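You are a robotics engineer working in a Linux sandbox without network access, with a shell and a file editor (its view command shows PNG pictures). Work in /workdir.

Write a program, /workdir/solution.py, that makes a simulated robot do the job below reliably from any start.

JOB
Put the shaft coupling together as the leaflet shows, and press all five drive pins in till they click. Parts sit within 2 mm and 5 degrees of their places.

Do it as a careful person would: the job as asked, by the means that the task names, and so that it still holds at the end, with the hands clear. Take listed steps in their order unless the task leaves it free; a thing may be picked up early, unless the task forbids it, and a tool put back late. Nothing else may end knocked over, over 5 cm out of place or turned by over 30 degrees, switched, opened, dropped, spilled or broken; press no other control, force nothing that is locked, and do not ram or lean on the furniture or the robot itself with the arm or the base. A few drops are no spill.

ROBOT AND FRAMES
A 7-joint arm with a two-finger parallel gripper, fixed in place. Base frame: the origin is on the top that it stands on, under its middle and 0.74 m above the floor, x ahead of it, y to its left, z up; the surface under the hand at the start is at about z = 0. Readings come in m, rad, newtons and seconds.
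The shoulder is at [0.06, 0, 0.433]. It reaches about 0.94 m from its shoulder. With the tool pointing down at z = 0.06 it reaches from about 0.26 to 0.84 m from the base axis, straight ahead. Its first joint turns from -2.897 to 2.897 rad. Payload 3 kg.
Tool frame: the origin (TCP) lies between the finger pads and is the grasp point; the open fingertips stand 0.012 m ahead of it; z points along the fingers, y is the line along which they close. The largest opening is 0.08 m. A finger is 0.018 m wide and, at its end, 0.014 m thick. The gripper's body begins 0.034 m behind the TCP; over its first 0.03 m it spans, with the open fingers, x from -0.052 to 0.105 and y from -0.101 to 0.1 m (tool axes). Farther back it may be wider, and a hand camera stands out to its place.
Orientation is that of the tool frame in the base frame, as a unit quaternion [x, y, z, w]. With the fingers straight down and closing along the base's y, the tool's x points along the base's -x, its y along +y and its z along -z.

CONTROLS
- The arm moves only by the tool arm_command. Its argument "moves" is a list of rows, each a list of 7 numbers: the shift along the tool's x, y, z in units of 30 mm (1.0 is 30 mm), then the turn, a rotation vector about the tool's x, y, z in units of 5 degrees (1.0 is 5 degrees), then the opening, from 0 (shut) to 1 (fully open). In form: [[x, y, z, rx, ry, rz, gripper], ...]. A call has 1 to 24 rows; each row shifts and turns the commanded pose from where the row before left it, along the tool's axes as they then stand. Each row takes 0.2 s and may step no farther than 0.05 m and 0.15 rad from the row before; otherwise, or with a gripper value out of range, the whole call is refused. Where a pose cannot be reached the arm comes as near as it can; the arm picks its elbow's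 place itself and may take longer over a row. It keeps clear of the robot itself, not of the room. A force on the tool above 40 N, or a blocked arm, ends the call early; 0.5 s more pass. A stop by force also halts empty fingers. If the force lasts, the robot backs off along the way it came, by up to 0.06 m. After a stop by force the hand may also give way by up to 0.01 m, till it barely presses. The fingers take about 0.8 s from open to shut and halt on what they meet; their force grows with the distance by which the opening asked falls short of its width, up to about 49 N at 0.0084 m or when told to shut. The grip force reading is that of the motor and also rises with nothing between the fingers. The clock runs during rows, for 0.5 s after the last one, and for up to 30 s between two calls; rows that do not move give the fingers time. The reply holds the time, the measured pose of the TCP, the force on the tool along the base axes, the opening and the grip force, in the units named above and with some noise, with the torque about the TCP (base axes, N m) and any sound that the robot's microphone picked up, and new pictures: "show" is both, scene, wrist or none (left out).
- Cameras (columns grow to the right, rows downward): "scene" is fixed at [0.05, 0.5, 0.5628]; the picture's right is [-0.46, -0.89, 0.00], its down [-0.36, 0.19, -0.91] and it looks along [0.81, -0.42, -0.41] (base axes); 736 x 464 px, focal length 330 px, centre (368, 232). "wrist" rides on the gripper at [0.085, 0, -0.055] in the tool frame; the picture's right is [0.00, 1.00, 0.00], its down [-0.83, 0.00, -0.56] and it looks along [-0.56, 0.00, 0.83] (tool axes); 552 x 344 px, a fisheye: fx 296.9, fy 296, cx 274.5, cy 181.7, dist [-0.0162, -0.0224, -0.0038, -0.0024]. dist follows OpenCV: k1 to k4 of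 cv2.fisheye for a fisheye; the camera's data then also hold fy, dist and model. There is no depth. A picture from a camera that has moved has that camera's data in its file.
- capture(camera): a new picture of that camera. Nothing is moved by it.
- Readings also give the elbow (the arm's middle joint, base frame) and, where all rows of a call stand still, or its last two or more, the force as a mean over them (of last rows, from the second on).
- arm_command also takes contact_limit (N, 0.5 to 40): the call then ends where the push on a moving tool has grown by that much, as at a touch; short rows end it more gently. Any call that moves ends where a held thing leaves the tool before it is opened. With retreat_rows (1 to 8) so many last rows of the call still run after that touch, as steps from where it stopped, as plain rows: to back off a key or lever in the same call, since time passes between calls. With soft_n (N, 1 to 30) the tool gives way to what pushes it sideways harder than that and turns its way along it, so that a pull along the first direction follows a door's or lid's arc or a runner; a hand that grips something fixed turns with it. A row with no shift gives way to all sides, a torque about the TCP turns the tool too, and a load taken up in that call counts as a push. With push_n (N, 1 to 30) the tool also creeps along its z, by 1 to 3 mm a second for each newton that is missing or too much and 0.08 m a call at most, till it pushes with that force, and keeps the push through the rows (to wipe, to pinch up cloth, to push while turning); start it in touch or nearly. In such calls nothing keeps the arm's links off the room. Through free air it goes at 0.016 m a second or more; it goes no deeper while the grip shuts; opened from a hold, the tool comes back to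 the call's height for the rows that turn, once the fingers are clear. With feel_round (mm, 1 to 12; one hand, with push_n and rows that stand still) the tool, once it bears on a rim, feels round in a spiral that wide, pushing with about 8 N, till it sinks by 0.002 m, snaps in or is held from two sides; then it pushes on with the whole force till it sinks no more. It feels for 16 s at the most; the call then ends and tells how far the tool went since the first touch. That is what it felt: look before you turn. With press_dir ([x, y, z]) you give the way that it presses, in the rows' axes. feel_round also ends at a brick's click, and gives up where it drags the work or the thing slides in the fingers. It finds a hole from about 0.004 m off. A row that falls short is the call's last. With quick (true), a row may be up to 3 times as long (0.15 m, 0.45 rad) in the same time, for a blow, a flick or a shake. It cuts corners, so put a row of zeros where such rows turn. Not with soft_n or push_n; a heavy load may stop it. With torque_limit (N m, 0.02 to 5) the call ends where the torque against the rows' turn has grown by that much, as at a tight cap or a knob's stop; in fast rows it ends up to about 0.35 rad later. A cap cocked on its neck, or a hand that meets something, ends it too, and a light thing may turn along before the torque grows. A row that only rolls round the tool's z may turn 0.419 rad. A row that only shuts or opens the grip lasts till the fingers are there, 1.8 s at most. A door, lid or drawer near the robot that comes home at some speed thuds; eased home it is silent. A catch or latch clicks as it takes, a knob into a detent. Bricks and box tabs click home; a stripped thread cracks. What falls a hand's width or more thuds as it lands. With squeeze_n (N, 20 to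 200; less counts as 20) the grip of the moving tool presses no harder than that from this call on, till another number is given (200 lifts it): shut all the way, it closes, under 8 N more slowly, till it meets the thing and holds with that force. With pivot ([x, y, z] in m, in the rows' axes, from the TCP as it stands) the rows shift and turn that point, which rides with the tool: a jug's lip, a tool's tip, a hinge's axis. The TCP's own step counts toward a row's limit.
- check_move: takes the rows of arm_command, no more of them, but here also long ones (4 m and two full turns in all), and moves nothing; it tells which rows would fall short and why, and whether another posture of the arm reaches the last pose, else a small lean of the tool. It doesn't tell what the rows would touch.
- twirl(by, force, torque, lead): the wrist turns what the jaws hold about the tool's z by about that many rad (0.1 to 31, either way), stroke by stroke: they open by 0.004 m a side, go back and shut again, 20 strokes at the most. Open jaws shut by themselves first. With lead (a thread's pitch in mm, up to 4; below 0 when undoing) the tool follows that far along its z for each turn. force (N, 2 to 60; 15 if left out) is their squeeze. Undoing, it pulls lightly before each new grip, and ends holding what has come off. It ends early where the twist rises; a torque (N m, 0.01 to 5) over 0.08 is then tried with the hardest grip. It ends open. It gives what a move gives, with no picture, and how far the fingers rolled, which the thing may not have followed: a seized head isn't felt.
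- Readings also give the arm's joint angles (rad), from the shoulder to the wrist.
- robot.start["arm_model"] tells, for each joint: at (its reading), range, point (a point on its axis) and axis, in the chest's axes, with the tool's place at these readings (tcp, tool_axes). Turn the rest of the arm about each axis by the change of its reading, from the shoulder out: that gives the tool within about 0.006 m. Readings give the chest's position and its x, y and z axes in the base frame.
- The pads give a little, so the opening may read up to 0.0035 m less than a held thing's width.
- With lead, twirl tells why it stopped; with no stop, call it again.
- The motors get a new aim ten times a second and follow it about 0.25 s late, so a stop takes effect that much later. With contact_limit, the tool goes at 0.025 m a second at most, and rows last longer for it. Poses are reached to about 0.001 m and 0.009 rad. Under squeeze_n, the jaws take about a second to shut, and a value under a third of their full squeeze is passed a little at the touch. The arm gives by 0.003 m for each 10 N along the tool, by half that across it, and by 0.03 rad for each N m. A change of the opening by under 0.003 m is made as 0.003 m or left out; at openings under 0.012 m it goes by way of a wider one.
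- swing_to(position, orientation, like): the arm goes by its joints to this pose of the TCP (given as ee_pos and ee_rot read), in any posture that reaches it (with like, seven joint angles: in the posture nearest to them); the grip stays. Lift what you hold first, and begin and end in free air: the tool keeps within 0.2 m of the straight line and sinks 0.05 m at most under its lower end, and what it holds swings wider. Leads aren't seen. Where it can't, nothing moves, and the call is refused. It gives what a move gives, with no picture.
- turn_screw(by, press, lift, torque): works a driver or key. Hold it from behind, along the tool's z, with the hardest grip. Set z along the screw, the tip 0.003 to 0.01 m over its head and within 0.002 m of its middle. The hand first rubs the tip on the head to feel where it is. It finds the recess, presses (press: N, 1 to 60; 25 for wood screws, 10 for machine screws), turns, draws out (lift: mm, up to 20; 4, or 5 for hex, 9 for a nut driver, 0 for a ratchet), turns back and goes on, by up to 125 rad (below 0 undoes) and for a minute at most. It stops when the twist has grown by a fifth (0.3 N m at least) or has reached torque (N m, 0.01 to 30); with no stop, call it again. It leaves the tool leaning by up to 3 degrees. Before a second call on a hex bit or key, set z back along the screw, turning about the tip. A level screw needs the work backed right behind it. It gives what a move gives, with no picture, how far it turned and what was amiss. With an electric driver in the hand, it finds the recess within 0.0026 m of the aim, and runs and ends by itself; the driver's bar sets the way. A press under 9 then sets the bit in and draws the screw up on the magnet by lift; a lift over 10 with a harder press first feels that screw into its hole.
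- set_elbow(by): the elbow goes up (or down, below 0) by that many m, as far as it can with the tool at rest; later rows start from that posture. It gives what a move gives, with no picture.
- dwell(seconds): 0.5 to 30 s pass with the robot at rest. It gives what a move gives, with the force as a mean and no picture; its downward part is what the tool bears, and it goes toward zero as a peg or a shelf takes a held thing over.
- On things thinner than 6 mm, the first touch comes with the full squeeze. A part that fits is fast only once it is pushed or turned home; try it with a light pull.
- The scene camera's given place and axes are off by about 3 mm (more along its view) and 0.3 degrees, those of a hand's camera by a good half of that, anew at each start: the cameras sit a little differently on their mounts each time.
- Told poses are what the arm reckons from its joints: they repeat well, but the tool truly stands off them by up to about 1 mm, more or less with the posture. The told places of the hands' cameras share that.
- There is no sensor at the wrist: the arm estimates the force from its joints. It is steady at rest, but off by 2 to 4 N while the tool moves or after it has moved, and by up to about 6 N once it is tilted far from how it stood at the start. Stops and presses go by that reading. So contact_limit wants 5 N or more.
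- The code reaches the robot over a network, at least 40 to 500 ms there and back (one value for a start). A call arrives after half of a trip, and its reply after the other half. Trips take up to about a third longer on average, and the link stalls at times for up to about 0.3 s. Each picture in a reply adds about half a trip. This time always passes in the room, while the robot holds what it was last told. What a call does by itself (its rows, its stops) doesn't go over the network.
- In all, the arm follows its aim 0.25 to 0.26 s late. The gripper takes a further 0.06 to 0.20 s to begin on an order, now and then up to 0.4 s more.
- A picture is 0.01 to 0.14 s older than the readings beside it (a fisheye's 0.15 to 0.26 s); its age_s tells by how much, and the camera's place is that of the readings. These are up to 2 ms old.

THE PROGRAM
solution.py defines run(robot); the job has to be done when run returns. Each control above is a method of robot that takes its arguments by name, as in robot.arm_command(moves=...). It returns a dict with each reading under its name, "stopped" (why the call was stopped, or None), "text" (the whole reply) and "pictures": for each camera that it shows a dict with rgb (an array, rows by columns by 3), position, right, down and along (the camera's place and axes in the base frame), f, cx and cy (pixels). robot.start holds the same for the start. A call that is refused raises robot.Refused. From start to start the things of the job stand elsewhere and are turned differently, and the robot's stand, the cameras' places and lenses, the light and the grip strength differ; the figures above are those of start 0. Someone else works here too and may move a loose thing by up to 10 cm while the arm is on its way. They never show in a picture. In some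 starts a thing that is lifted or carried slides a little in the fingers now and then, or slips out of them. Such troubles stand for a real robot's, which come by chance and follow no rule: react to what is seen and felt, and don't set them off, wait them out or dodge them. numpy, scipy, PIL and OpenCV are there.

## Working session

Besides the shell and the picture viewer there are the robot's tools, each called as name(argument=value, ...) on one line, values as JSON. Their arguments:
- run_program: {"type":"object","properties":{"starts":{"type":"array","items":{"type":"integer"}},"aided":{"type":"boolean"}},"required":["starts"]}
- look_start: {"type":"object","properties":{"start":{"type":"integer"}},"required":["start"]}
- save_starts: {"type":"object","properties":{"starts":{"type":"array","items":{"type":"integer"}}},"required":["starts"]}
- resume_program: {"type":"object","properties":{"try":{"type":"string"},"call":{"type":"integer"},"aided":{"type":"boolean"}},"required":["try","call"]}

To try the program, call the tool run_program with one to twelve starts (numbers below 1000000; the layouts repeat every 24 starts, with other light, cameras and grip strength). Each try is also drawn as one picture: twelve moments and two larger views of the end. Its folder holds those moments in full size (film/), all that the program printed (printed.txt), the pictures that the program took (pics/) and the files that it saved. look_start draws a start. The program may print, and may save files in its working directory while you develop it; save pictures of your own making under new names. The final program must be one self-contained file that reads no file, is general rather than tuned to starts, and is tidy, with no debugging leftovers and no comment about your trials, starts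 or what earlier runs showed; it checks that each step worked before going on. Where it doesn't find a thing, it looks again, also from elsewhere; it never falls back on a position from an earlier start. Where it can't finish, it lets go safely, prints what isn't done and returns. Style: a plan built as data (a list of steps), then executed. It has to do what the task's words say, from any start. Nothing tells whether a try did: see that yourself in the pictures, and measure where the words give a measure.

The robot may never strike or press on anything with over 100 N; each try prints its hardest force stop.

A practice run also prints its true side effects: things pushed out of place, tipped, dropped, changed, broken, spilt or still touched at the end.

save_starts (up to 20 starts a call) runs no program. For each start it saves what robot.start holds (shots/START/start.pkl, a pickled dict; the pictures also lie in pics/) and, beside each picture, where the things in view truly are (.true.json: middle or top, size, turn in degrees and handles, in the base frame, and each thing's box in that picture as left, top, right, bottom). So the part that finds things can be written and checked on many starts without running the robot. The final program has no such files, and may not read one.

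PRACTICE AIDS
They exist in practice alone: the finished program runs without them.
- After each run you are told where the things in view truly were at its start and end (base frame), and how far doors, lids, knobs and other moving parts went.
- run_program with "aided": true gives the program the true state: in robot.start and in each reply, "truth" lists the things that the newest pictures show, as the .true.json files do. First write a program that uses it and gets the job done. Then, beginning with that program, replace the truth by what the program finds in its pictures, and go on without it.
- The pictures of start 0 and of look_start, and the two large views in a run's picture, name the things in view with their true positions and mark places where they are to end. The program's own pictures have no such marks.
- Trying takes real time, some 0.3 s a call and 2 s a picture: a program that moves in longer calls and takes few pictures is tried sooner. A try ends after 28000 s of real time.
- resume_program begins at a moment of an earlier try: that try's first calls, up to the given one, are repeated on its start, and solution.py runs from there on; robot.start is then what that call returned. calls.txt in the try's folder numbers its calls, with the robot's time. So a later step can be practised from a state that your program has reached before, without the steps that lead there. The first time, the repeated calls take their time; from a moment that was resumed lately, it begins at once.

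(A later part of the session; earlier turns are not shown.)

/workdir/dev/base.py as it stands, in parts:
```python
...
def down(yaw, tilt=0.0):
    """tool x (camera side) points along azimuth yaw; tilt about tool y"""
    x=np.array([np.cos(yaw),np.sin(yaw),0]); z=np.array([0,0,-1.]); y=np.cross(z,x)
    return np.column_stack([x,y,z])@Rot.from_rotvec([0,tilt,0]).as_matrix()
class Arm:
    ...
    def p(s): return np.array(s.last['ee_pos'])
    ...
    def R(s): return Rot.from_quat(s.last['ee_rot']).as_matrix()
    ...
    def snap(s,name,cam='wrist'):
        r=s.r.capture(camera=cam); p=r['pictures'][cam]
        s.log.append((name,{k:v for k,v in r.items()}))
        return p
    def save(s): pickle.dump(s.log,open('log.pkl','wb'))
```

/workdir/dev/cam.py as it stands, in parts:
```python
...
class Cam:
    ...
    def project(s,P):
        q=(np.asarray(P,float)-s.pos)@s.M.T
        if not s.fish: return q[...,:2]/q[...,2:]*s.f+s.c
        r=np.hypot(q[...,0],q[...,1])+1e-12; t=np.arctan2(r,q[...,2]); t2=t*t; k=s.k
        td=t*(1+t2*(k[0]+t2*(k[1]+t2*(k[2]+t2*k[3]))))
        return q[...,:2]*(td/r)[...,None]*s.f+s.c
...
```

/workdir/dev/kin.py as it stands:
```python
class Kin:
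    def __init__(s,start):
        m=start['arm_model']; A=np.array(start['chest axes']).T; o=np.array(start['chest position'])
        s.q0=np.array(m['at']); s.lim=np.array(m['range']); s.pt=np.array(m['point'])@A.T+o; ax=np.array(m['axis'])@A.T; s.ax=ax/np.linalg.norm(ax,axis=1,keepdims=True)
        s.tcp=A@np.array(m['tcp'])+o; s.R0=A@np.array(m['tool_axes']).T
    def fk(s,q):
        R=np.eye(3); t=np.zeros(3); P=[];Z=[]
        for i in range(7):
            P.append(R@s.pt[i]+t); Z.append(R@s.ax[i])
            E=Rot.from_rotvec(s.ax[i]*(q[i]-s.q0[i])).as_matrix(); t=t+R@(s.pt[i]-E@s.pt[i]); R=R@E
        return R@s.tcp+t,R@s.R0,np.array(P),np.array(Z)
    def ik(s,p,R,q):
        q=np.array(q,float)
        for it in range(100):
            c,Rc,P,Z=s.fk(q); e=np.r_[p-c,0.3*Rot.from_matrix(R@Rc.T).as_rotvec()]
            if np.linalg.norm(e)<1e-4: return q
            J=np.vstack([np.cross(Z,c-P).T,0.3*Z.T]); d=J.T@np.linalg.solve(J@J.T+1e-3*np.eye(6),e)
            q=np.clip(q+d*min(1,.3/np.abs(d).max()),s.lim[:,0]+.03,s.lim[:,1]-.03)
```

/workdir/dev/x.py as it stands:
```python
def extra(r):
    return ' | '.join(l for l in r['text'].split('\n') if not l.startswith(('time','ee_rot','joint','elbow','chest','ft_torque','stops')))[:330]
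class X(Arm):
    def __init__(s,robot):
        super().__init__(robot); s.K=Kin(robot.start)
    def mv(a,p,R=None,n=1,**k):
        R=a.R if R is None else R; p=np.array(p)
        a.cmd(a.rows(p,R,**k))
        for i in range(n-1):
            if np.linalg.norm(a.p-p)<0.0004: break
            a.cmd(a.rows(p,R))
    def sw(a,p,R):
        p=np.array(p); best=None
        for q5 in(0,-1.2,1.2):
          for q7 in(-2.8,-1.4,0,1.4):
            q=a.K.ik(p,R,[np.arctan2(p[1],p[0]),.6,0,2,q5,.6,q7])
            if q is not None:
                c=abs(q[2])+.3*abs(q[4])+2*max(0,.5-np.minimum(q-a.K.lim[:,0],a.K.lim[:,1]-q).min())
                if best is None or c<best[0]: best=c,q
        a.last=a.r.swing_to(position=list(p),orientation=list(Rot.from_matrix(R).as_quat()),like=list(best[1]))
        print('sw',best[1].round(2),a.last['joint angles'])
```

View /workdir/pics/a.png

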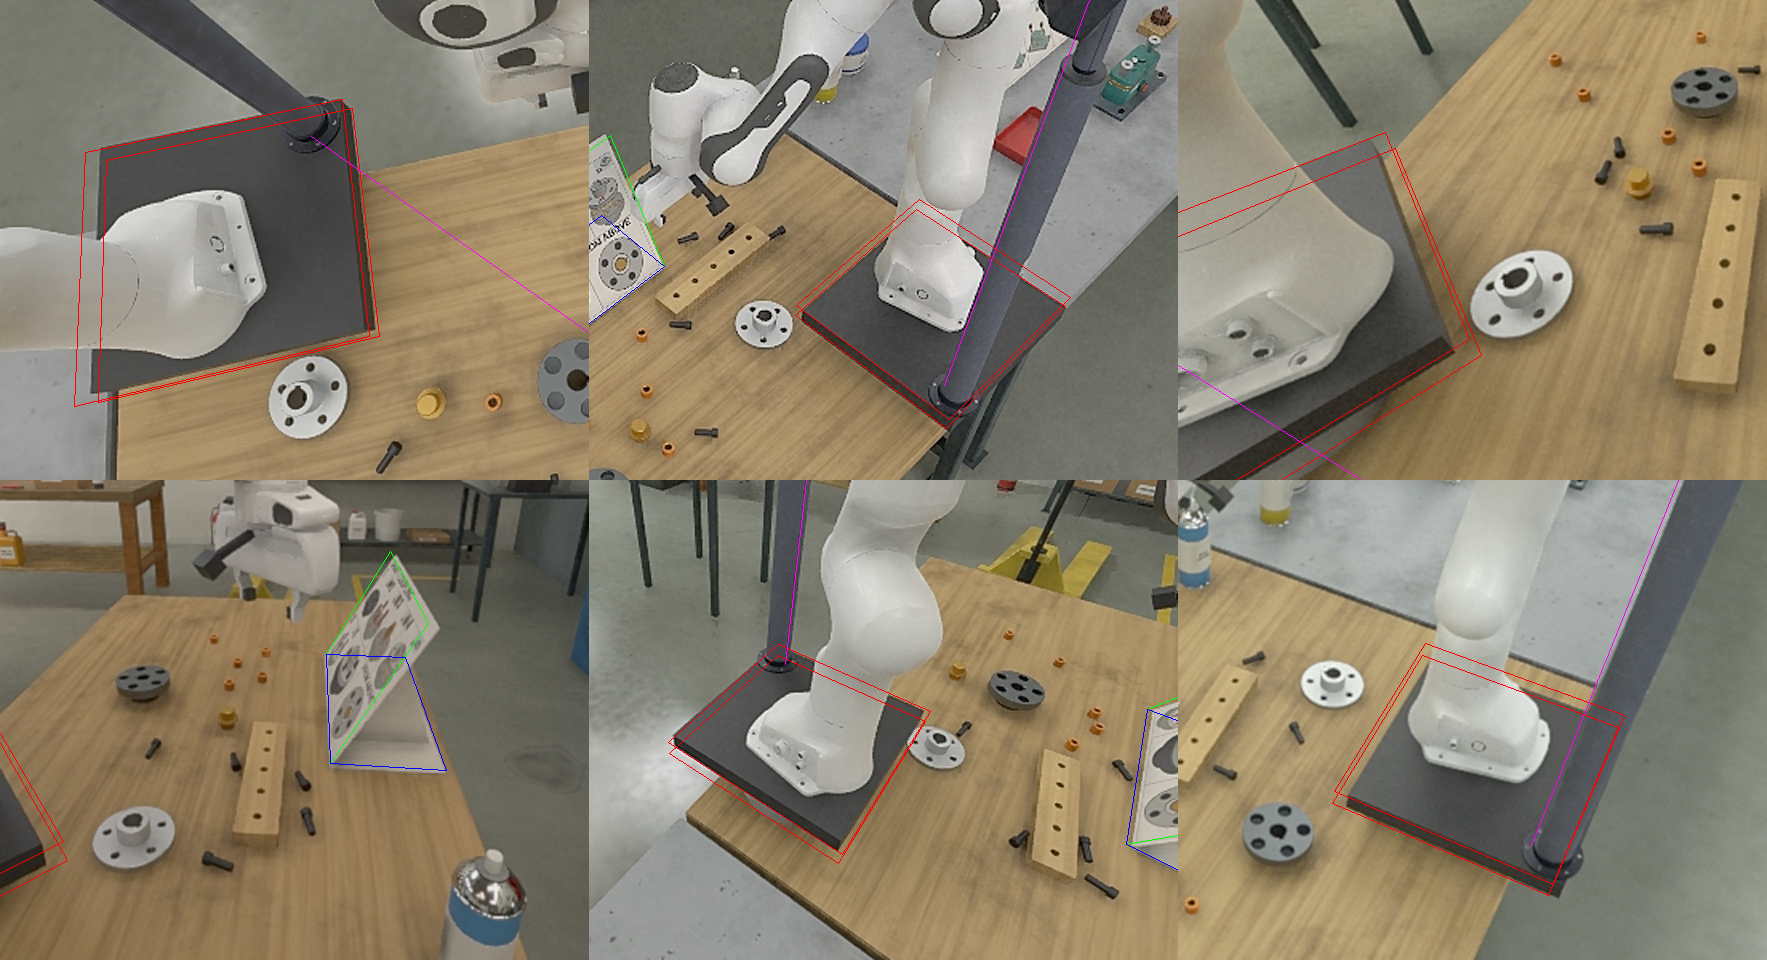

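```bash
cd /workdir
cat dev/base.py dev/kin.py dev/x.py > solution.py; cat >> solution.py <<'E'
def run(robot):
    a=X(robot); a.log.append(('start',robot.start))
    a.mv([*a.p[:2],max(a.p[2],0.34)])
    for az,r,t in [(-40,.62,24),(0,.62,24),(40,.62,24),(80,.62,24),(90,.32,34),(30,.32,34),(-30,.32,34)]:
        az=np.radians(az); R=down(az+np.pi,np.radians(t)); p=np.array([0.06+r*np.cos(az),r*np.sin(az),0.33])
        q=a.K.ik(p,R,[az,0,0,2,0,1.2,0])
        a.last=robot.swing_to(position=list(p),orientation=list(Rot.from_matrix(R).as_quat()),like=list(q))
        a.snap('v')
    a.save()
E
```

```text
(no output)
```

run_program(starts=[24,25,26,27,28,29,30,31,32,33,34,35], aided=true)

```text
start 24: the program ran to its end; ended at 20 s after 15 calls; force stops 0; side effects: none; picture: runs/008_start24/film.png
truly, at the start (base frame, m): steel coupling half middle [0.753, 0.28, 0.023], turned 139.0 degrees; centring plug middle [0.27, -0.181, 0.02], turned 89.0 degrees; alloy coupling half middle [0.312, 0.0, 0.019], turned -111.0 degrees; buffer bush middle [0.377, 0.093, 0.01], turned -165.0 degrees; buffer bush middle [0.705, 0.443, 0.01], turned 36.0 degrees; buffer bush middle [0.503, 0.343, 0.01], turned -159.0 degrees; buffer bush middle [0.749, 0.121, 0.01], turned 23.0 degrees; buffer bush middle [0.668, 0.185, 0.01], turned 114.0 degrees; drive pin middle [0.757, 0.055, 0.008], turned -41.0 degrees; drive pin middle [0.435, 0.027, 0.008], turned 176.0 degrees; drive pin middle [0.538, -0.159, 0.008], turned -60.0 degrees; drive pin middle [0.506, -0.062, 0.008], turned -65.0 degrees; drive pin middle [0.482, -0.222, 0.008], turned 24.0 degrees; pin block middle [0.502, -0.127, 0.013], turned -134.0 degrees; shaft coupling leaflet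 middle [0.803, -0.084, 0.133], turned -136.0 degrees; rust guard aerosol can middle [0.439, -0.509, 0.095], turned -155.0 degrees
truly, at the end (base frame, m): steel coupling half middle [0.753, 0.28, 0.023], turned 139.0 degrees; centring plug middle [0.27, -0.181, 0.02], turned 89.0 degrees; alloy coupling half middle [0.312, 0.0, 0.019], turned -111.0 degrees; buffer bush middle [0.377, 0.093, 0.01], turned -165.0 degrees; buffer bush middle [0.705, 0.443, 0.01], turned 36.0 degrees; buffer bush middle [0.503, 0.343, 0.01], turned -159.0 degrees; buffer bush middle [0.749, 0.121, 0.01], turned 23.0 degrees; buffer bush middle [0.668, 0.185, 0.01], turned 114.0 degrees; drive pin middle [0.757, 0.055, 0.008], turned -41.0 degrees; drive pin middle [0.435, 0.027, 0.008], turned 176.0 degrees; drive pin middle [0.538, -0.159, 0.008], turned -60.0 degrees; drive pin middle [0.506, -0.062, 0.008], turned -65.0 degrees; drive pin middle [0.482, -0.222, 0.008], turned 24.0 degrees; pin block middle [0.502, -0.127, 0.013], turned -134.0 degrees; rust guard aerosol can middle [0.439, -0.509, 0.095], turned -155.0 degrees

start 25: the program ran to its end; ended at 19 s after 15 calls; force stops 0; side effects: none; picture: runs/008_start25/film.png
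truly, at the start (base frame, m): steel coupling half middle [0.627, 0.287, 0.023], turned -78.0 degrees; centring plug middle [0.364, -0.087, 0.02], turned 69.0 degrees; alloy coupling half middle [0.193, -0.052, 0.019], turned 45.0 degrees; buffer bush middle [0.688, 0.176, 0.01], turned -50.0 degrees; buffer bush middle [0.561, -0.034, 0.01], turned -79.0 degrees; buffer bush middle [0.498, 0.059, 0.01], turned -42.0 degrees; buffer bush middle [0.294, 0.033, 0.01], turned -100.0 degrees; buffer bush middle [0.437, 0.002, 0.01], turned -66.0 degrees; drive pin middle [0.67, 0.034, 0.008], turned -7.0 degrees; drive pin middle [0.492, -0.221, 0.008], turned 26.0 degrees; drive pin middle [0.405, -0.276, 0.008], turned -32.0 degrees; drive pin middle [0.268, -0.004, 0.008], turned -158.0 degrees; drive pin middle [0.548, -0.091, 0.008], turned 62.0 degrees; shaft coupling leaflet middle [0.692, -0.197, 0.133], turned -135.0 degrees; pin block middle [0.382, -0.226, 0.013], turned -135.0 degrees
truly, at the end (base frame, m): steel coupling half middle [0.627, 0.287, 0.023], turned -78.0 degrees; centring plug middle [0.364, -0.087, 0.02], turned 69.0 degrees; alloy coupling half middle [0.193, -0.052, 0.019], turned 45.0 degrees; buffer bush middle [0.688, 0.176, 0.01], turned -50.0 degrees; buffer bush middle [0.498, 0.059, 0.01], turned -42.0 degrees; buffer bush middle [0.294, 0.033, 0.01], turned -100.0 degrees; buffer bush middle [0.437, 0.002, 0.01], turned -66.0 degrees; drive pin middle [0.67, 0.034, 0.008], turned -7.0 degrees; drive pin middle [0.492, -0.221, 0.008], turned 26.0 degrees; drive pin middle [0.405, -0.276, 0.008], turned -32.0 degrees; drive pin middle [0.268, -0.004, 0.008], turned -158.0 degrees; drive pin middle [0.548, -0.091, 0.008],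 turned 62.0 degrees; pin block middle [0.382, -0.226, 0.013], turned -135.0 degrees; shaft coupling leaflet middle [0.692, -0.197, 0.133], turned -135.0 degrees

start 26: the program ran to its end; ended at 18 s after 15 calls; force stops 0; side effects: none; picture: runs/008_start26/film.png
truly, at the start (base frame, m): steel coupling half middle [0.587, 0.093, 0.023], turned 136.0 degrees; centring plug middle [0.404, -0.007, 0.02], turned -150.0 degrees; alloy coupling half middle [0.219, -0.06, 0.019], turned 131.0 degrees; buffer bush middle [0.701, 0.275, 0.01], turned -171.0 degrees; buffer bush middle [0.491, -0.027, 0.01], turned -52.0 degrees; buffer bush middle [0.442, 0.384, 0.01], turned 54.0 degrees; buffer bush middle [0.437, 0.248, 0.01], turned 75.0 degrees; buffer bush middle [0.493, 0.061, 0.01], turned -180.0 degrees; drive pin middle [0.706, 0.125, 0.008], turned 134.0 degrees; drive pin middle [0.422, 0.093, 0.008], turned 69.0 degrees; drive pin middle [0.385, -0.081, 0.008], turned 139.0 degrees; drive pin middle [0.381, 0.059, 0.008], turned 48.0 degrees; drive pin middle [0.455, -0.278, 0.008], turned 22.0 degrees; pin block middle [0.417, -0.191, 0.013], turned -135.0 degrees; shaft coupling leaflet middle [0.728, -0.134, 0.133], turned -135.0 degrees; rust guard aerosol can middle [0.368, -0.58, 0.095], turned -155.0 degrees
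truly, at the end (base frame, m): steel coupling half middle [0.587, 0.093, 0.023], turned 136.0 degrees; centring plug middle [0.404, -0.007, 0.02], turned -150.0 degrees; alloy coupling half middle [0.219, -0.06, 0.019], turned 131.0 degrees; buffer bush middle [0.701, 0.275, 0.01], turned -171.0 degrees; buffer bush middle [0.491, -0.027, 0.01], turned -52.0 degrees; buffer bush middle [0.442, 0.384, 0.01], turned 54.0 degrees; buffer bush middle [0.437, 0.248, 0.01], turned 75.0 degrees; buffer bush middle [0.493, 0.061, 0.01], turned -180.0 degrees; drive pin middle [0.706, 0.125, 0.008], turned 134.0 degrees; drive pin middle [0.422, 0.093, 0.008], turned 69.0 degrees; drive pin middle [0.385, -0.081, 0.008], turned 139.0 degrees; drive pin middle [0.381, 0.059, 0.008], turned 48.0 degrees; drive pin middle [0.455, -0.278, 0.008], turned 22.0 degrees; pin block middle [0.417, -0.191, 0.013], turned -135.0 degrees

start 27: the program ran to its end; ended at 20 s after 15 calls; force stops 0; side effects: none; picture: runs/008_start27/film.png
truly, at the start (base frame, m): steel coupling half middle [0.349, 0.47, 0.023], turned -84.0 degrees; centring plug middle [0.233, 0.547, 0.02], turned 5.0 degrees; alloy coupling half middle [0.25, 0.154, 0.019], turned 10.0 degrees; buffer bush middle [0.424, 0.608, 0.01], turned 114.0 degrees; buffer bush middle [0.488, 0.667, 0.01], turned -107.0 degrees; buffer bush middle [0.4, 0.748, 0.01], turned -10.0 degrees; buffer bush middle [0.232, 0.619, 0.01], turned 138.0 degrees; buffer bush middle [0.228, 0.7, 0.01], turned 62.0 degrees; drive pin middle [0.461, 0.556, 0.008], turned 35.0 degrees; drive pin middle [0.497, 0.112, 0.008], turned -68.0 degrees; drive pin middle [0.313, 0.289, 0.008], turned 169.0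 degrees; drive pin middle [0.478, 0.054, 0.008], turned 74.0 degrees; drive pin middle [0.304, 0.244, 0.008], turned -69.0 degrees; pin block middle [0.421, 0.178, 0.013], turned -84.0 degrees; shaft coupling leaflet middle [0.636, 0.42, 0.133], turned -90.0 degrees
truly, at the end (base frame, m): steel coupling half middle [0.349, 0.47, 0.023], turned -84.0 degrees; centring plug middle [0.233, 0.547, 0.02], turned 5.0 degrees; alloy coupling half middle [0.25, 0.154, 0.019], turned 10.0 degrees; buffer bush middle [0.424, 0.608, 0.01], turned 114.0 degrees; buffer bush middle [0.488, 0.667, 0.01], turned -107.0 degrees; buffer bush middle [0.4, 0.748, 0.01], turned -10.0 degrees; buffer bush middle [0.232, 0.619, 0.01], turned 138.0 degrees; buffer bush middle [0.228, 0.7, 0.01], turned 62.0 degrees; drive pin middle [0.461, 0.556, 0.008], turned 35.0 degrees; drive pin middle [0.497, 0.112, 0.008], turned -68.0 degrees; drive pin middle [0.313, 0.289, 0.008], turned 169.0 degrees; drive pin middle [0.478, 0.054, 0.008], turned 74.0 degrees; drive pin middle [0.304, 0.244, 0.008], turned -69.0 degrees; rust guard aerosol can middle [0.67, -0.1, 0.095], turned -110.0 degrees; easing oil aerosol can middle [0.62, -0.35, 0.095], turned -75.0 degrees

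start 28: the program ran to its end; ended at 20 s after 15 calls; force stops 0; side effects: none; picture: runs/008_start28/film.png
truly, at the start (base frame, m): steel coupling half middle [0.413, 0.374, 0.023], turned -176.0 degrees; centring plug middle [0.308, 0.285, 0.02], turned -137.0 degrees; alloy coupling half middle [0.213, 0.036, 0.019], turned -103.0 degrees; buffer bush middle [0.157, 0.51, 0.01], turned 176.0 degrees; buffer bush middle [0.458, 0.624, 0.01], turned -133.0 degrees; buffer bush middle [0.235, 0.33, 0.01], turned -87.0 degrees; buffer bush middle [0.323, 0.525, 0.01], turned -27.0 degrees; buffer bush middle [0.335, 0.654, 0.01], turned -167.0 degrees; drive pin middle [0.263, 0.158, 0.008], turned -39.0 degrees; drive pin middle [0.303, 0.437, 0.008], turned 24.0 degrees; drive pin middle [0.195, 0.257, 0.008], turned -114.0 degrees; drive pin middle [0.527, 0.038, 0.008], turned -14.0 degrees; drive pin middle [0.367, 0.04, 0.008], turned -103.0 degrees; shaft coupling leaflet middle [0.611, 0.335, 0.133], turned -94.0 degrees; pin block middle [0.43, 0.11, 0.013], turned -90.0 degrees
truly, at the end (base frame, m): steel coupling half middle [0.413, 0.374, 0.023], turned -176.0 degrees; centring plug middle [0.308, 0.285, 0.02], turned -137.0 degrees; alloy coupling half middle [0.213, 0.036, 0.019], turned -103.0 degrees; buffer bush middle [0.157, 0.51, 0.01], turned 176.0 degrees; buffer bush middle [0.458, 0.624, 0.01], turned -133.0 degrees; buffer bush middle [0.235, 0.33, 0.01], turned -87.0 degrees; buffer bush middle [0.323, 0.525, 0.01], turned -27.0 degrees; buffer bush middle [0.335, 0.654, 0.01], turned -167.0 degrees; drive pin middle [0.263, 0.158, 0.008], turned -39.0 degrees; drive pin middle [0.303, 0.437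, 0.008], turned 24.0 degrees; drive pin middle [0.195, 0.257, 0.008], turned -114.0 degrees; drive pin middle [0.527, 0.038, 0.008], turned -14.0 degrees; drive pin middle [0.367, 0.04, 0.008], turned -103.0 degrees; rust guard aerosol can middle [0.67, -0.2, 0.095], turned -110.0 degrees; pin block middle [0.43, 0.11, 0.013], turned -90.0 degrees

start 29: the program ran to its end; ended at 25 s after 15 calls; force stops 0; side effects: none; picture: runs/008_start29/film.png
truly, at the start (base frame, m): steel coupling half middle [0.313, 0.407, 0.023], turned 146.0 degrees; centring plug middle [0.18, 0.4, 0.02], turned 142.0 degrees; alloy coupling half middle [0.237, 0.228, 0.019], turned 9.0 degrees; buffer bush middle [0.265, 0.737, 0.01], turned 38.0 degrees; buffer bush middle [0.392, 0.542, 0.01], turned 124.0 degrees; buffer bush middle [0.152, 0.63, 0.01], turned 162.0 degrees; buffer bush middle [0.391, 0.59, 0.01], turned -3.0 degrees; buffer bush middle [0.247, 0.674, 0.01], turned -34.0 degrees; drive pin middle [0.267, 0.532, 0.008], turned -134.0 degrees; drive pin middle [0.198, 0.498, 0.008], turned 121.0 degrees; drive pin middle [0.451, 0.362, 0.008], turned 131.0 degrees; drive pin middle [0.335, 0.192, 0.008], turned 36.0 degrees; drive pin middle [0.433, 0.06, 0.008], turned -118.0 degrees
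truly, at the end (base frame, m): steel coupling half middle [0.313, 0.407, 0.023], turned 146.0 degrees; centring plug middle [0.18, 0.4, 0.02], turned 142.0 degrees; alloy coupling half middle [0.237, 0.228, 0.019], turned 9.0 degrees; buffer bush middle [0.265, 0.737, 0.01], turned 38.0 degrees; buffer bush middle [0.392, 0.542, 0.01], turned 124.0 degrees; buffer bush middle [0.152, 0.63, 0.01], turned 162.0 degrees; buffer bush middle [0.391, 0.59, 0.01], turned -3.0 degrees; buffer bush middle [0.247, 0.674, 0.01], turned -34.0 degrees; drive pin middle [0.267, 0.532, 0.008], turned -134.0 degrees; drive pin middle [0.198, 0.498, 0.008], turned 121.0 degrees; drive pin middle [0.451, 0.362, 0.008], turned 131.0 degrees; drive pin middle [0.335, 0.192, 0.008], turned 36.0 degrees; drive pin middle [0.433, 0.06, 0.008], turned -118.0 degrees; rust guard aerosol can middle [0.62, -0.15, 0.095], turned -110.0 degrees; easing oil aerosol can middle [0.57, -0.4, 0.095], turned -75.0 degrees

start 30: the program ran to its end; ended at 18 s after 15 calls; force stops 0; side effects: none; picture: runs/008_start30/film.png
truly, at the start (base frame, m): steel coupling half middle [0.683, 0.176, 0.023], turned -77.0 degrees; centring plug middle [0.494, 0.061, 0.02], turned 67.0 degrees; alloy coupling half middle [0.325, -0.093, 0.019], turned -133.0 degrees; buffer bush middle [0.457, 0.012, 0.01], turned -171.0 degrees; buffer bush middle [0.765, 0.291, 0.01], turned 101.0 degrees; buffer bush middle [0.854, 0.152, 0.01], turned 74.0 degrees; buffer bush middle [0.571, 0.111, 0.01], turned -48.0 degrees; buffer bush middle [0.547, 0.276, 0.01], turned -147.0 degrees; drive pin middle [0.457, 0.082, 0.008], turned 30.0 degrees; drive pin middle [0.412, 0.052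, 0.008], turned 7.0 degrees; drive pin middle [0.541, 0.014, 0.008], turned -107.0 degrees; drive pin middle [0.251, -0.209, 0.008], turned -146.0 degrees; drive pin middle [0.342, -0.295, 0.008], turned 116.0 degrees; pin block middle [0.453, -0.155, 0.013], turned -135.0 degrees; shaft coupling leaflet middle [0.714, -0.152, 0.133], turned -131.0 degrees
truly, at the end (base frame, m): steel coupling half middle [0.683, 0.176, 0.023], turned -77.0 degrees; centring plug middle [0.494, 0.061, 0.02], turned 67.0 degrees; alloy coupling half middle [0.325, -0.093, 0.019], turned -133.0 degrees; buffer bush middle [0.457, 0.012, 0.01], turned -171.0 degrees; buffer bush middle [0.765, 0.291, 0.01], turned 101.0 degrees; buffer bush middle [0.854, 0.152, 0.01], turned 74.0 degrees; buffer bush middle [0.571, 0.111, 0.01], turned -48.0 degrees; buffer bush middle [0.547, 0.276, 0.01], turned -147.0 degrees; drive pin middle [0.457, 0.082, 0.008], turned 30.0 degrees; drive pin middle [0.412, 0.052, 0.008], turned 7.0 degrees; drive pin middle [0.541, 0.014, 0.008], turned -107.0 degrees; drive pin middle [0.251, -0.209, 0.008], turned -146.0 degrees; drive pin middle [0.342, -0.295, 0.008], turned 116.0 degrees; pin block middle [0.453, -0.155, 0.013], turned -135.0 degrees; shaft coupling leaflet middle [0.714, -0.152, 0.133], turned -131.0 degrees

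start 31: the program ran to its end; ended at 26 s after 15 calls; force stops 0; side effects: none; picture: runs/008_start31/film.png
truly, at the start (base frame, m): steel coupling half middle [0.468, 0.255, 0.023], turned 141.0 degrees; centring plug middle [0.536, 0.047, 0.02], turned 30.0 degrees; alloy coupling half middle [0.269, -0.098, 0.019], turned -83.0 degrees; buffer bush middle [0.624, 0.162, 0.01], turned 177.0 degrees; buffer bush middle [0.737, 0.385, 0.01], turned 54.0 degrees; buffer bush middle [0.702, 0.235, 0.01], turned 22.0 degrees; buffer bush middle [0.79, 0.237, 0.01], turned 81.0 degrees; buffer bush middle [0.7, 0.141, 0.01], turned -85.0 degrees; drive pin middle [0.477, -0.054, 0.008], turned 33.0 degrees; drive pin middle [0.333, -0.21, 0.008], turned -144.0 degrees; drive pin middle [0.532, -0.164, 0.008], turned 67.0 degrees; drive pin middle [0.386, 0.067, 0.008], turned -144.0 degrees; drive pin middle [0.476, -0.237, 0.008], turned -56.0 degrees; pin block middle [0.488, -0.12, 0.013], turned -135.0 degrees; rust guard aerosol can middle [0.439, -0.509, 0.095], turned -155.0 degrees
truly, at the end (base frame, m): steel coupling half middle [0.468, 0.255, 0.023], turned 141.0 degrees; centring plug middle [0.536, 0.047, 0.02], turned 30.0 degrees; alloy coupling half middle [0.269, -0.098, 0.019], turned -83.0 degrees; buffer bush middle [0.624, 0.162, 0.01], turned 177.0 degrees; buffer bush middle [0.737, 0.385, 0.01], turned 54.0 degrees; buffer bush middle [0.702, 0.235, 0.01], turned 22.0 degrees; buffer bush middle [0.79, 0.237, 0.01], turned 81.0 degrees; buffer bush middle [0.7, 0.141, 0.01], turned -85.0 degrees; drive pin middle [0.477, -0.054, 0.008], turned 33.0 degrees; drive pin middle [0.333, -0.21, 0.008], turned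 -144.0 degrees; drive pin middle [0.532, -0.164, 0.008], turned 67.0 degrees; drive pin middle [0.386, 0.067, 0.008], turned -144.0 degrees; drive pin middle [0.476, -0.237, 0.008], turned -56.0 degrees; pin block middle [0.488, -0.12, 0.013], turned -135.0 degrees; rust guard aerosol can middle [0.439, -0.509, 0.095], turned -155.0 degrees

start 32: the program ran to its end; ended at 24 s after 15 calls; force stops 0; side effects: none; picture: runs/008_start32/film.png
truly, at the start (base frame, m): steel coupling half middle [0.201, 0.47, 0.023], turned -35.0 degrees; centring plug middle [0.343, 0.221, 0.02], turned 69.0 degrees; alloy coupling half middle [0.219, 0.12, 0.019], turned 148.0 degrees; buffer bush middle [0.458, 0.66, 0.01], turned -29.0 degrees; buffer bush middle [0.436, 0.565, 0.01], turned 42.0 degrees; buffer bush middle [0.307, 0.641, 0.01], turned -96.0 degrees; buffer bush middle [0.342, 0.398, 0.01], turned -71.0 degrees; buffer bush middle [0.488, 0.566, 0.01], turned -110.0 degrees; drive pin middle [0.21, 0.356, 0.008], turned -75.0 degrees; drive pin middle [0.379, 0.581, 0.008], turned 159.0 degrees; drive pin middle [0.427, 0.462, 0.008], turned 28.0 degrees; drive pin middle [0.499, 0.262, 0.008], turned 72.0 degrees; drive pin middle [0.384, 0.024, 0.008], turned -43.0 degrees; pin block middle [0.43, 0.21, 0.013], turned -90.0 degrees; shaft coupling leaflet middle [0.629, 0.45, 0.133], turned -90.0 degrees
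truly, at the end (base frame, m): steel coupling half middle [0.201, 0.47, 0.023], turned -35.0 degrees; centring plug middle [0.343, 0.221, 0.02], turned 69.0 degrees; alloy coupling half middle [0.219, 0.12, 0.019], turned 148.0 degrees; buffer bush middle [0.458, 0.66, 0.01], turned -29.0 degrees; buffer bush middle [0.436, 0.565, 0.01], turned 42.0 degrees; buffer bush middle [0.307, 0.641, 0.01], turned -96.0 degrees; buffer bush middle [0.342, 0.398, 0.01], turned -71.0 degrees; buffer bush middle [0.488, 0.566, 0.01], turned -110.0 degrees; drive pin middle [0.21, 0.356, 0.008], turned -75.0 degrees; drive pin middle [0.379, 0.581, 0.008], turned 159.0 degrees; drive pin middle [0.427, 0.462, 0.008], turned 28.0 degrees; drive pin middle [0.499, 0.262, 0.008], turned 72.0 degrees; drive pin middle [0.384, 0.024, 0.008], turned -43.0 degrees; rust guard aerosol can middle [0.67, -0.1, 0.095], turned -110.0 degrees; easing oil aerosol can middle [0.62, -0.35, 0.095], turned -75.0 degrees

start 33: the program ran to its end; ended at 22 s after 15 calls; force stops 0; side effects: none; picture: runs/008_start33/film.png
truly, at the start (base frame, m): steel coupling half middle [0.474, 0.268, 0.023], turned 86.0 degrees; centring plug middle [0.605, 0.179, 0.02], turned -47.0 degrees; alloy coupling half middle [0.868, 0.127, 0.019], turned -114.0 degrees; buffer bush middle [0.411, 0.377, 0.01], turned -46.0 degrees; buffer bush middle [0.209, 0.212, 0.01], turned 22.0 degrees; buffer bush middle [0.305, -0.018, 0.01], turned 77.0 degrees; buffer bush middle [0.213, 0.335, 0.01], turned -97.0 degrees; buffer bush middle [0.277, 0.133, 0.01], turned -153.0 degrees; drive pin middle [0.488, 0.131, 0.008], turned -140.0 degrees; drive pin middle [0.723, 0.188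, 0.008], turned -38.0 degrees; drive pin middle [0.627, 0.384, 0.008], turned 84.0 degrees; drive pin middle [0.621, 0.305, 0.008], turned -70.0 degrees; drive pin middle [0.747, 0.267, 0.008], turned 47.0 degrees; shaft coupling leaflet middle [0.469, 0.517, 0.133], turned -1.0 degrees; pin block middle [0.762, 0.345, 0.013], turned 4.0 degrees
truly, at the end (base frame, m): steel coupling half middle [0.474, 0.268, 0.023], turned 86.0 degrees; centring plug middle [0.605, 0.179, 0.02], turned -47.0 degrees; alloy coupling half middle [0.868, 0.127, 0.019], turned -114.0 degrees; buffer bush middle [0.411, 0.377, 0.01], turned -46.0 degrees; buffer bush middle [0.209, 0.212, 0.01], turned 22.0 degrees; buffer bush middle [0.305, -0.018, 0.01], turned 77.0 degrees; buffer bush middle [0.213, 0.335, 0.01], turned -97.0 degrees; buffer bush middle [0.277, 0.133, 0.01], turned -153.0 degrees; drive pin middle [0.488, 0.131, 0.008], turned -140.0 degrees; drive pin middle [0.723, 0.188, 0.008], turned -38.0 degrees; drive pin middle [0.627, 0.384, 0.008], turned 84.0 degrees; drive pin middle [0.621, 0.305, 0.008], turned -70.0 degrees; drive pin middle [0.747, 0.267, 0.008], turned 47.0 degrees

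start 34: the program ran to its end; ended at 19 s after 15 calls; force stops 0; side effects: none; picture: runs/008_start34/film.png
truly, at the start (base frame, m): steel coupling half middle [0.254, 0.378, 0.023], turned -98.0 degrees; centring plug middle [0.095, 0.382, 0.02], turned -109.0 degrees; alloy coupling half middle [0.243, 0.077, 0.019], turned -9.0 degrees; buffer bush middle [0.393, 0.715, 0.01], turned -163.0 degrees; buffer bush middle [0.318, 0.612, 0.01], turned -132.0 degrees; buffer bush middle [0.283, 0.727, 0.01], turned 85.0 degrees; buffer bush middle [0.163, 0.655, 0.01], turned -84.0 degrees; buffer bush middle [0.054, 0.597, 0.01], turned 144.0 degrees; drive pin middle [0.395, 0.556, 0.008], turned -74.0 degrees; drive pin middle [0.456, 0.326, 0.008], turned -29.0 degrees; drive pin middle [0.473, 0.184, 0.008], turned -102.0 degrees; drive pin middle [0.414, 0.377, 0.008], turned 167.0 degrees; drive pin middle [0.437, 0.077, 0.008], turned -10.0 degrees; pin block middle [0.38, 0.21, 0.013], turned -90.0 degrees; shaft coupling leaflet middle [0.579, 0.45, 0.133], turned -90.0 degrees
truly, at the end (base frame, m): steel coupling half middle [0.254, 0.378, 0.023], turned -98.0 degrees; centring plug middle [0.095, 0.382, 0.02], turned -109.0 degrees; alloy coupling half middle [0.243, 0.077, 0.019], turned -9.0 degrees; buffer bush middle [0.393, 0.715, 0.01], turned -163.0 degrees; buffer bush middle [0.318, 0.612, 0.01], turned -132.0 degrees; buffer bush middle [0.283, 0.727, 0.01], turned 85.0 degrees; buffer bush middle [0.163, 0.655, 0.01], turned -84.0 degrees; buffer bush middle [0.054, 0.597, 0.01], turned 144.0 degrees; drive pin middle [0.395, 0.556, 0.008], turned -74.0 degrees; drive pin middle [0.456, 0.326, 0.008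], turned -29.0 degrees; drive pin middle [0.473, 0.184, 0.008], turned -102.0 degrees; drive pin middle [0.414, 0.377, 0.008], turned 167.0 degrees; drive pin middle [0.437, 0.077, 0.008], turned -10.0 degrees; rust guard aerosol can middle [0.62, -0.1, 0.095], turned -110.0 degrees; easing oil aerosol can middle [0.57, -0.35, 0.095], turned -75.0 degrees

start 35: the program ran to its end; ended at 24 s after 15 calls; force stops 0; side effects: none; picture: runs/008_start35/film.png
truly, at the start (base frame, m): steel coupling half middle [0.179, 0.431, 0.023], turned 89.0 degrees; centring plug middle [0.316, 0.288, 0.02], turned -56.0 degrees; alloy coupling half middle [0.232, 0.115, 0.019], turned 38.0 degrees; buffer bush middle [0.31, 0.459, 0.01], turned -143.0 degrees; buffer bush middle [0.365, 0.374, 0.01], turned -75.0 degrees; buffer bush middle [0.295, 0.61, 0.01], turned -106.0 degrees; buffer bush middle [0.4, 0.27, 0.01], turned 174.0 degrees; buffer bush middle [0.185, 0.653, 0.01], turned -139.0 degrees; drive pin middle [0.419, 0.452, 0.008], turned 150.0 degrees; drive pin middle [0.349, -0.083, 0.008], turned -19.0 degrees; drive pin middle [0.137, 0.272, 0.008], turned -177.0 degrees; drive pin middle [0.446, 0.356, 0.008], turned 34.0 degrees; drive pin middle [0.47, -0.056, 0.008], turned 54.0 degrees
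truly, at the end (base frame, m): steel coupling half middle [0.179, 0.431, 0.023], turned 89.0 degrees; centring plug middle [0.316, 0.288, 0.02], turned -56.0 degrees; alloy coupling half middle [0.232, 0.115, 0.019], turned 38.0 degrees; buffer bush middle [0.31, 0.459, 0.01], turned -143.0 degrees; buffer bush middle [0.365, 0.374, 0.01], turned -75.0 degrees; buffer bush middle [0.295, 0.61, 0.01], turned -106.0 degrees; buffer bush middle [0.4, 0.27, 0.01], turned 174.0 degrees; buffer bush middle [0.185, 0.653, 0.01], turned -139.0 degrees; drive pin middle [0.419, 0.452, 0.008], turned 150.0 degrees; drive pin middle [0.349, -0.083, 0.008], turned -19.0 degrees; drive pin middle [0.137, 0.272, 0.008], turned -177.0 degrees; drive pin middle [0.446, 0.356, 0.008], turned 34.0 degrees; drive pin middle [0.47, -0.056, 0.008], turned 54.0 degrees; pin block middle [0.38, 0.051, 0.013], turned -81.0 degrees; rust guard aerosol can middle [0.62, -0.25, 0.095], turned -110.0 degrees
```

```bash
ls /workdir/runs
```

```text
003_start21
004_start2
005_start21
006_start21
007_start21
008_start24
008_start25
008_start26
008_start27
008_start28
008_start29
008_start30
008_start31
008_start32
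008_start33
008_start34
008_start35
```

```bash
cd /workdir
python -c "
import pickle
from PIL import Image
W=Image.new('RGB',(552*3,344*4))
for i,(s,k) in enumerate([(24,2),(24,6),(25,7),(26,2),(27,3),(28,6),(29,3),(30,1),(31,2),(33,3),(34,2),(35,6)]):
    L=pickle.load(open(f'runs/008_start{s}/log.pkl','rb'))
    W.paste(Image.fromarray(L[k][1]['pictures']['wrist']['rgb']),((i%3)*552,(i//3)*344))
W.save('/workdir/pics/a.png')
"
```

```text
(no output)
```

View /workdir/pics/a.png

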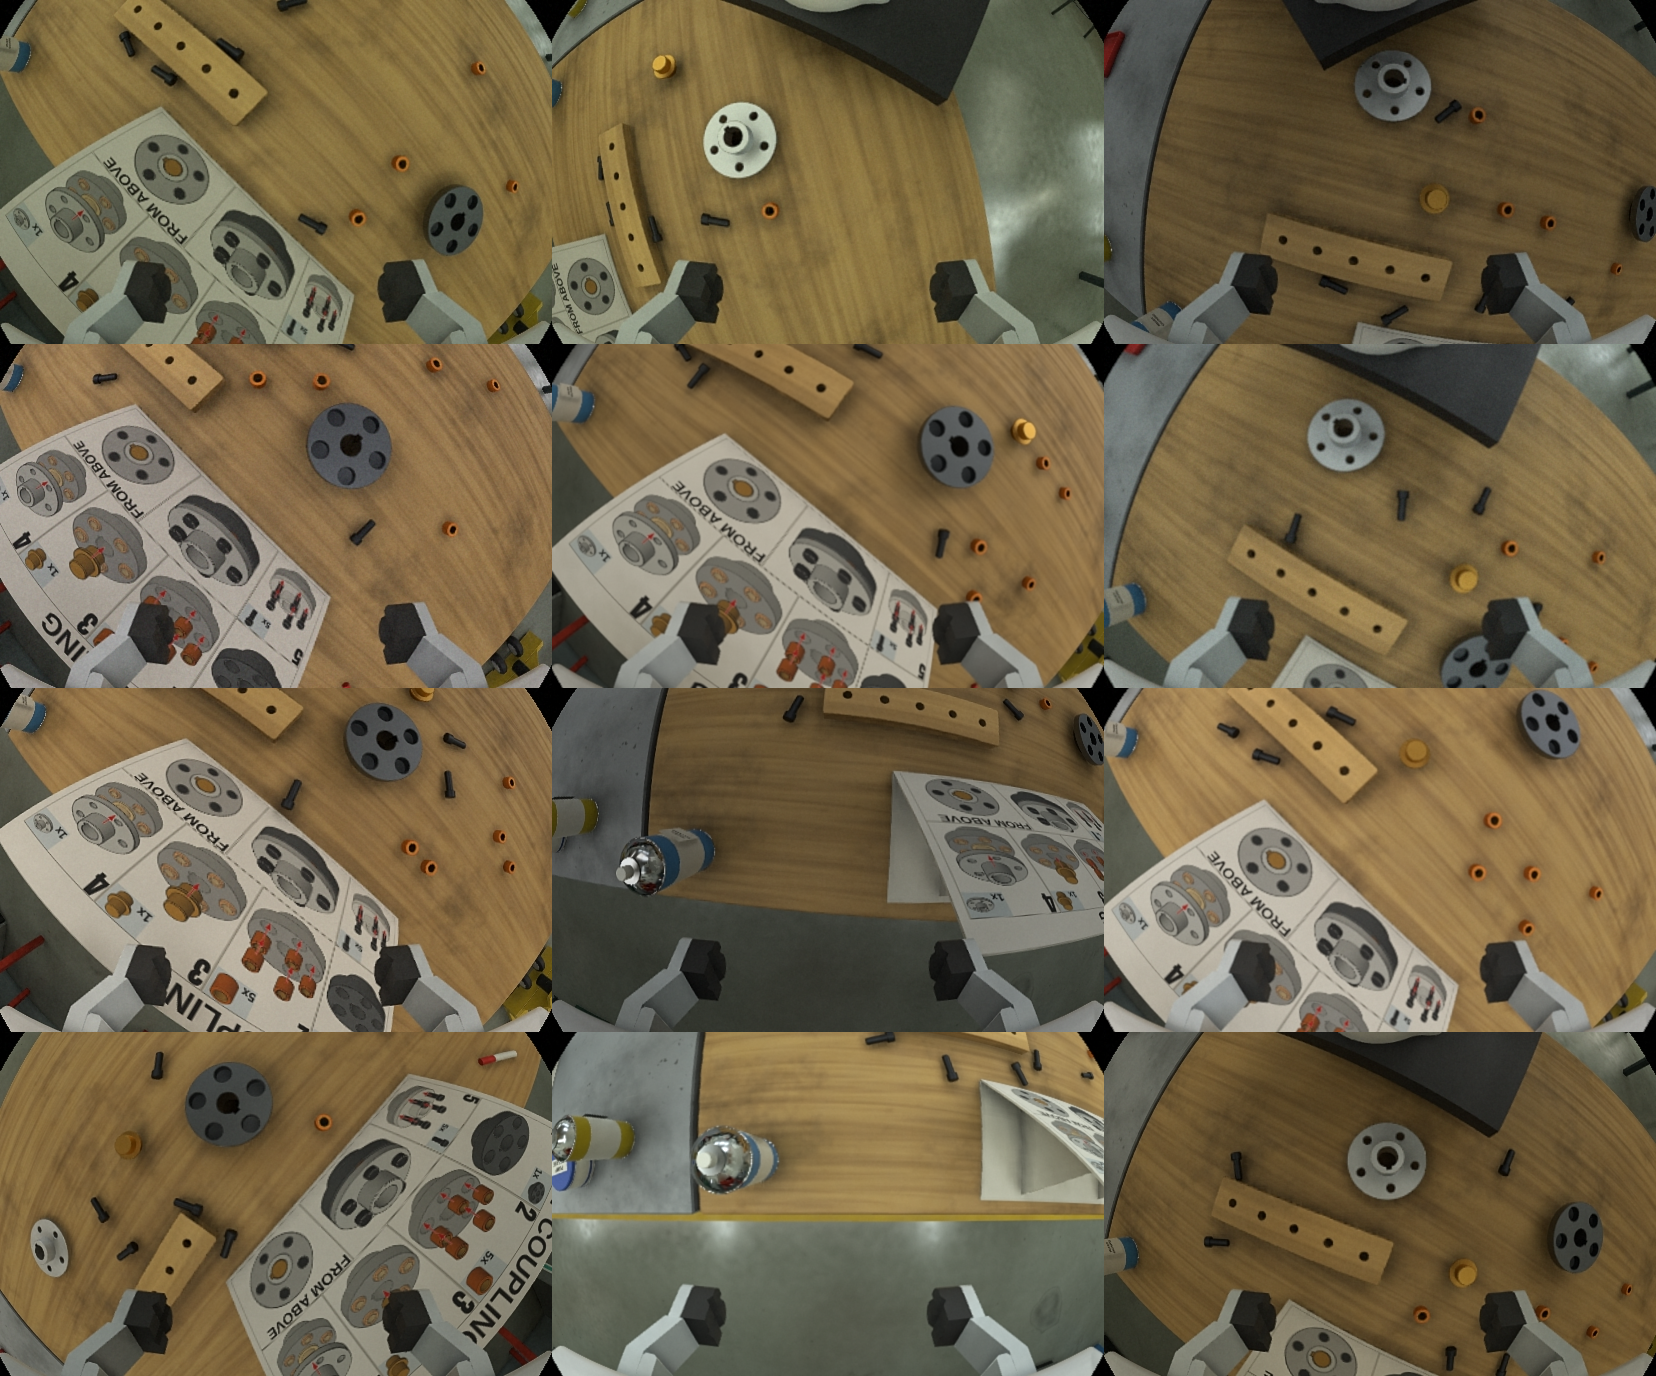

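```bash
cd /workdir; cat > /tmp/m.py <<'E'
import sys; sys.path.insert(0,'dev')
from cam import *
import pickle
np.set_printoptions(precision=2,suppress=True,linewidth=200)
def feat(rgb):
    g=np.log(cv2.GaussianBlur(rgb.astype(np.float32),(0,0),1.0)+3)
    return np.stack([g[...,0]-g[...,1],g[...,1]-g[...,2],g[...,1]],-1)
ims=[]
for s in range(24,36):
    L=pickle.load(open(f'runs/008_start{s}/log.pkl','rb')); C=[Cam(r['pictures']['wrist']) for n,r in L[1:]]
    T={(t['name'],tuple(np.round(t['centre'],2))):t for n,r in L for t in r['truth']}
    F=[feat(c.rgb) for c in C]; A=np.concatenate([f[::4,::4].reshape(-1,3) for f in F]); W=A[(A[:,0]>.08)&(A[:,1]>.3)]; w=np.median(W,0)
    out={}
    for t in T.values():
        n=t['name'][:4]; c=np.array(t['centre']); 
        ang=np.linspace(0,6.28,12)
        ring=lambda r,z: np.stack([c[0]+r*np.cos(ang),c[1]+r*np.sin(ang),z+0*ang],-1)
        P={'stee':ring(.023,.046),'allo':ring(.05,.012),'cent':ring(.008,.04),'buff':ring(.009,.02),'driv':ring(.002,.008),'pin ':ring(.02,.026)}.get(n)
        if P is None: continue
        for cam,f in zip(C,F):
            uv=cam.project(P).round().astype(int)
            if uv.min()>20 and uv[:,0].max()<500 and uv[:,1].max()<255:
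                v=f[uv[:,1],uv[:,0]]; m=f[::4,::4].reshape(-1,3); lw=np.median(m[np.abs(m[:,:2]-w[:2]).max(1)<.12],0)
                out.setdefault(n,[]).append(np.median(v,0)-[w[0],w[1],lw[2]])
    print(s,w,(np.percentile(W,95,0)-np.percentile(W,5,0))[:2],'fing',F[0][325,80]-w,' '.join(f'{n}{np.median(out[n],0)}' for n in sorted(out)))
    if s in(25,31,33,28):
        f=F[{25:6,31:1,33:2,28:5}[s]]-w; ims.append(np.hstack([np.clip(128+f[...,0]*300,0,255),np.clip(128+f[...,1]*200,0,255),np.clip(128+f[...,2]*100,0,255)]))
cv2.imwrite('pics/a.png',np.vstack(ims[:3]).astype(np.uint8))
E
python /tmp/m.py
```

```text
24 [0.17 0.55 4.72] [0.04 0.09] fing [-0.24 -0.43  0.19] allo[-0.23 -0.44  0.49] buff[ 0.22  0.23 -0.21] cent[0.05 0.34 0.31] driv[-0.19 -0.34 -1.02] pin [-0.    0.03  0.16] stee[-0.26 -0.45 -0.24]
25 [0.19 0.46 4.44] [0.04 0.1 ] fing [-0.25 -0.42  0.36] allo[-0.23 -0.43  0.31] buff[ 0.21  0.23 -0.17] cent[0.07 0.38 0.19] driv[-0.15 -0.31 -1.09] pin [0.01 0.04 0.13] stee[-0.26 -0.47 -0.14]
26 [0.23 0.41 4.76] [0.04 0.09] fing [-0.23 -0.39  0.3 ] allo[-0.23 -0.42  0.47] buff[ 0.2   0.19 -0.16] cent[0.04 0.34 0.3 ] driv[-0.21 -0.43 -0.86] pin [-0.    0.03  0.19] stee[-0.26 -0.45 -0.26]
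27 [0.22 0.47 4.67] [0.03 0.11] fing [-0.24 -0.41  0.24] allo[-0.23 -0.42  0.45] buff[ 0.23  0.25 -0.17] cent[0.05 0.31 0.3 ] driv[-0.19 -0.36 -1.09] pin [0.01 0.03 0.18] stee[-0.26 -0.46 -0.21]
28 [0.17 0.44 4.71] [0.04 0.09] fing [-0.24 -0.4   0.15] allo[-0.23 -0.41  0.23] buff[ 0.19  0.22 -0.19] cent[0.06 0.36 0.19] driv[-0.16 -0.33 -0.99] pin [0.01 0.04 0.16] stee[-0.25 -0.44 -0.26]
29 [0.24 0.48 4.63] [0.05 0.11] fing [-0.25 -0.42  0.3 ] allo[-0.24 -0.44  0.49] buff[ 0.19  0.24 -0.1 ] cent[0.04 0.31 0.18] driv[-0.18 -0.37 -0.97] pin [-0.01  0.03  0.19] stee[-0.26 -0.47 -0.21]
30 [0.21 0.45 4.55] [0.03 0.09] fing [-0.24 -0.42  0.15] allo[-0.23 -0.42  0.5 ] buff[ 0.18  0.17 -0.14] cent[ 0.06  0.33 -0.03] driv[-0.2  -0.39 -1.02] pin [0.01 0.04 0.15] stee[-0.26 -0.45 -0.26]
31 [0.22 0.45 4.87] [0.05 0.08] fing [-0.24 -0.43  0.28] allo[-0.22 -0.43  0.5 ] buff[ 0.19  0.22 -0.13] cent[ 0.07  0.33 -0.02] driv[-0.19 -0.41 -0.97] pin [-0.    0.03  0.16] stee[-0.24 -0.45 -0.19]
32 [0.23 0.47 4.44] [0.05 0.11] fing [-0.26 -0.42  0.31] allo[-0.23 -0.43  0.36] buff[ 0.19  0.19 -0.13] cent[0.08 0.36 0.18] driv[-0.18 -0.36 -0.96] pin [0.01 0.04 0.18] stee[-0.26 -0.46 -0.22]
33 [0.22 0.51 4.68] [0.05 0.08] fing [-0.23 -0.39  0.1 ] allo[-0.21 -0.41  0.35] buff[ 0.24  0.26 -0.15] cent[0.08 0.39 0.05] driv[-0.18 -0.42 -1.01] pin [-0.01  0.04  0.16] stee[-0.25 -0.46 -0.17]
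34 [0.18 0.46 4.73] [0.05 0.1 ] fing [-0.25 -0.43  0.3 ] allo[-0.22 -0.43  0.4 ] buff[ 0.21  0.23 -0.09] cent[0.01 0.25 0.34] driv[-0.18 -0.37 -0.9 ] pin [-0.01  0.03  0.22] stee[-0.26 -0.46 -0.2 ]
35 [0.23 0.54 4.48] [0.05 0.13] fing [-0.25 -0.41  0.34] allo[-0.24 -0.44  0.41] buff[ 0.23  0.22 -0.06] cent[0.06 0.37 0.12] driv[-0.22 -0.42 -0.97] pin [0.01 0.03 0.15] stee[-0.26 -0.46 -0.24]
```

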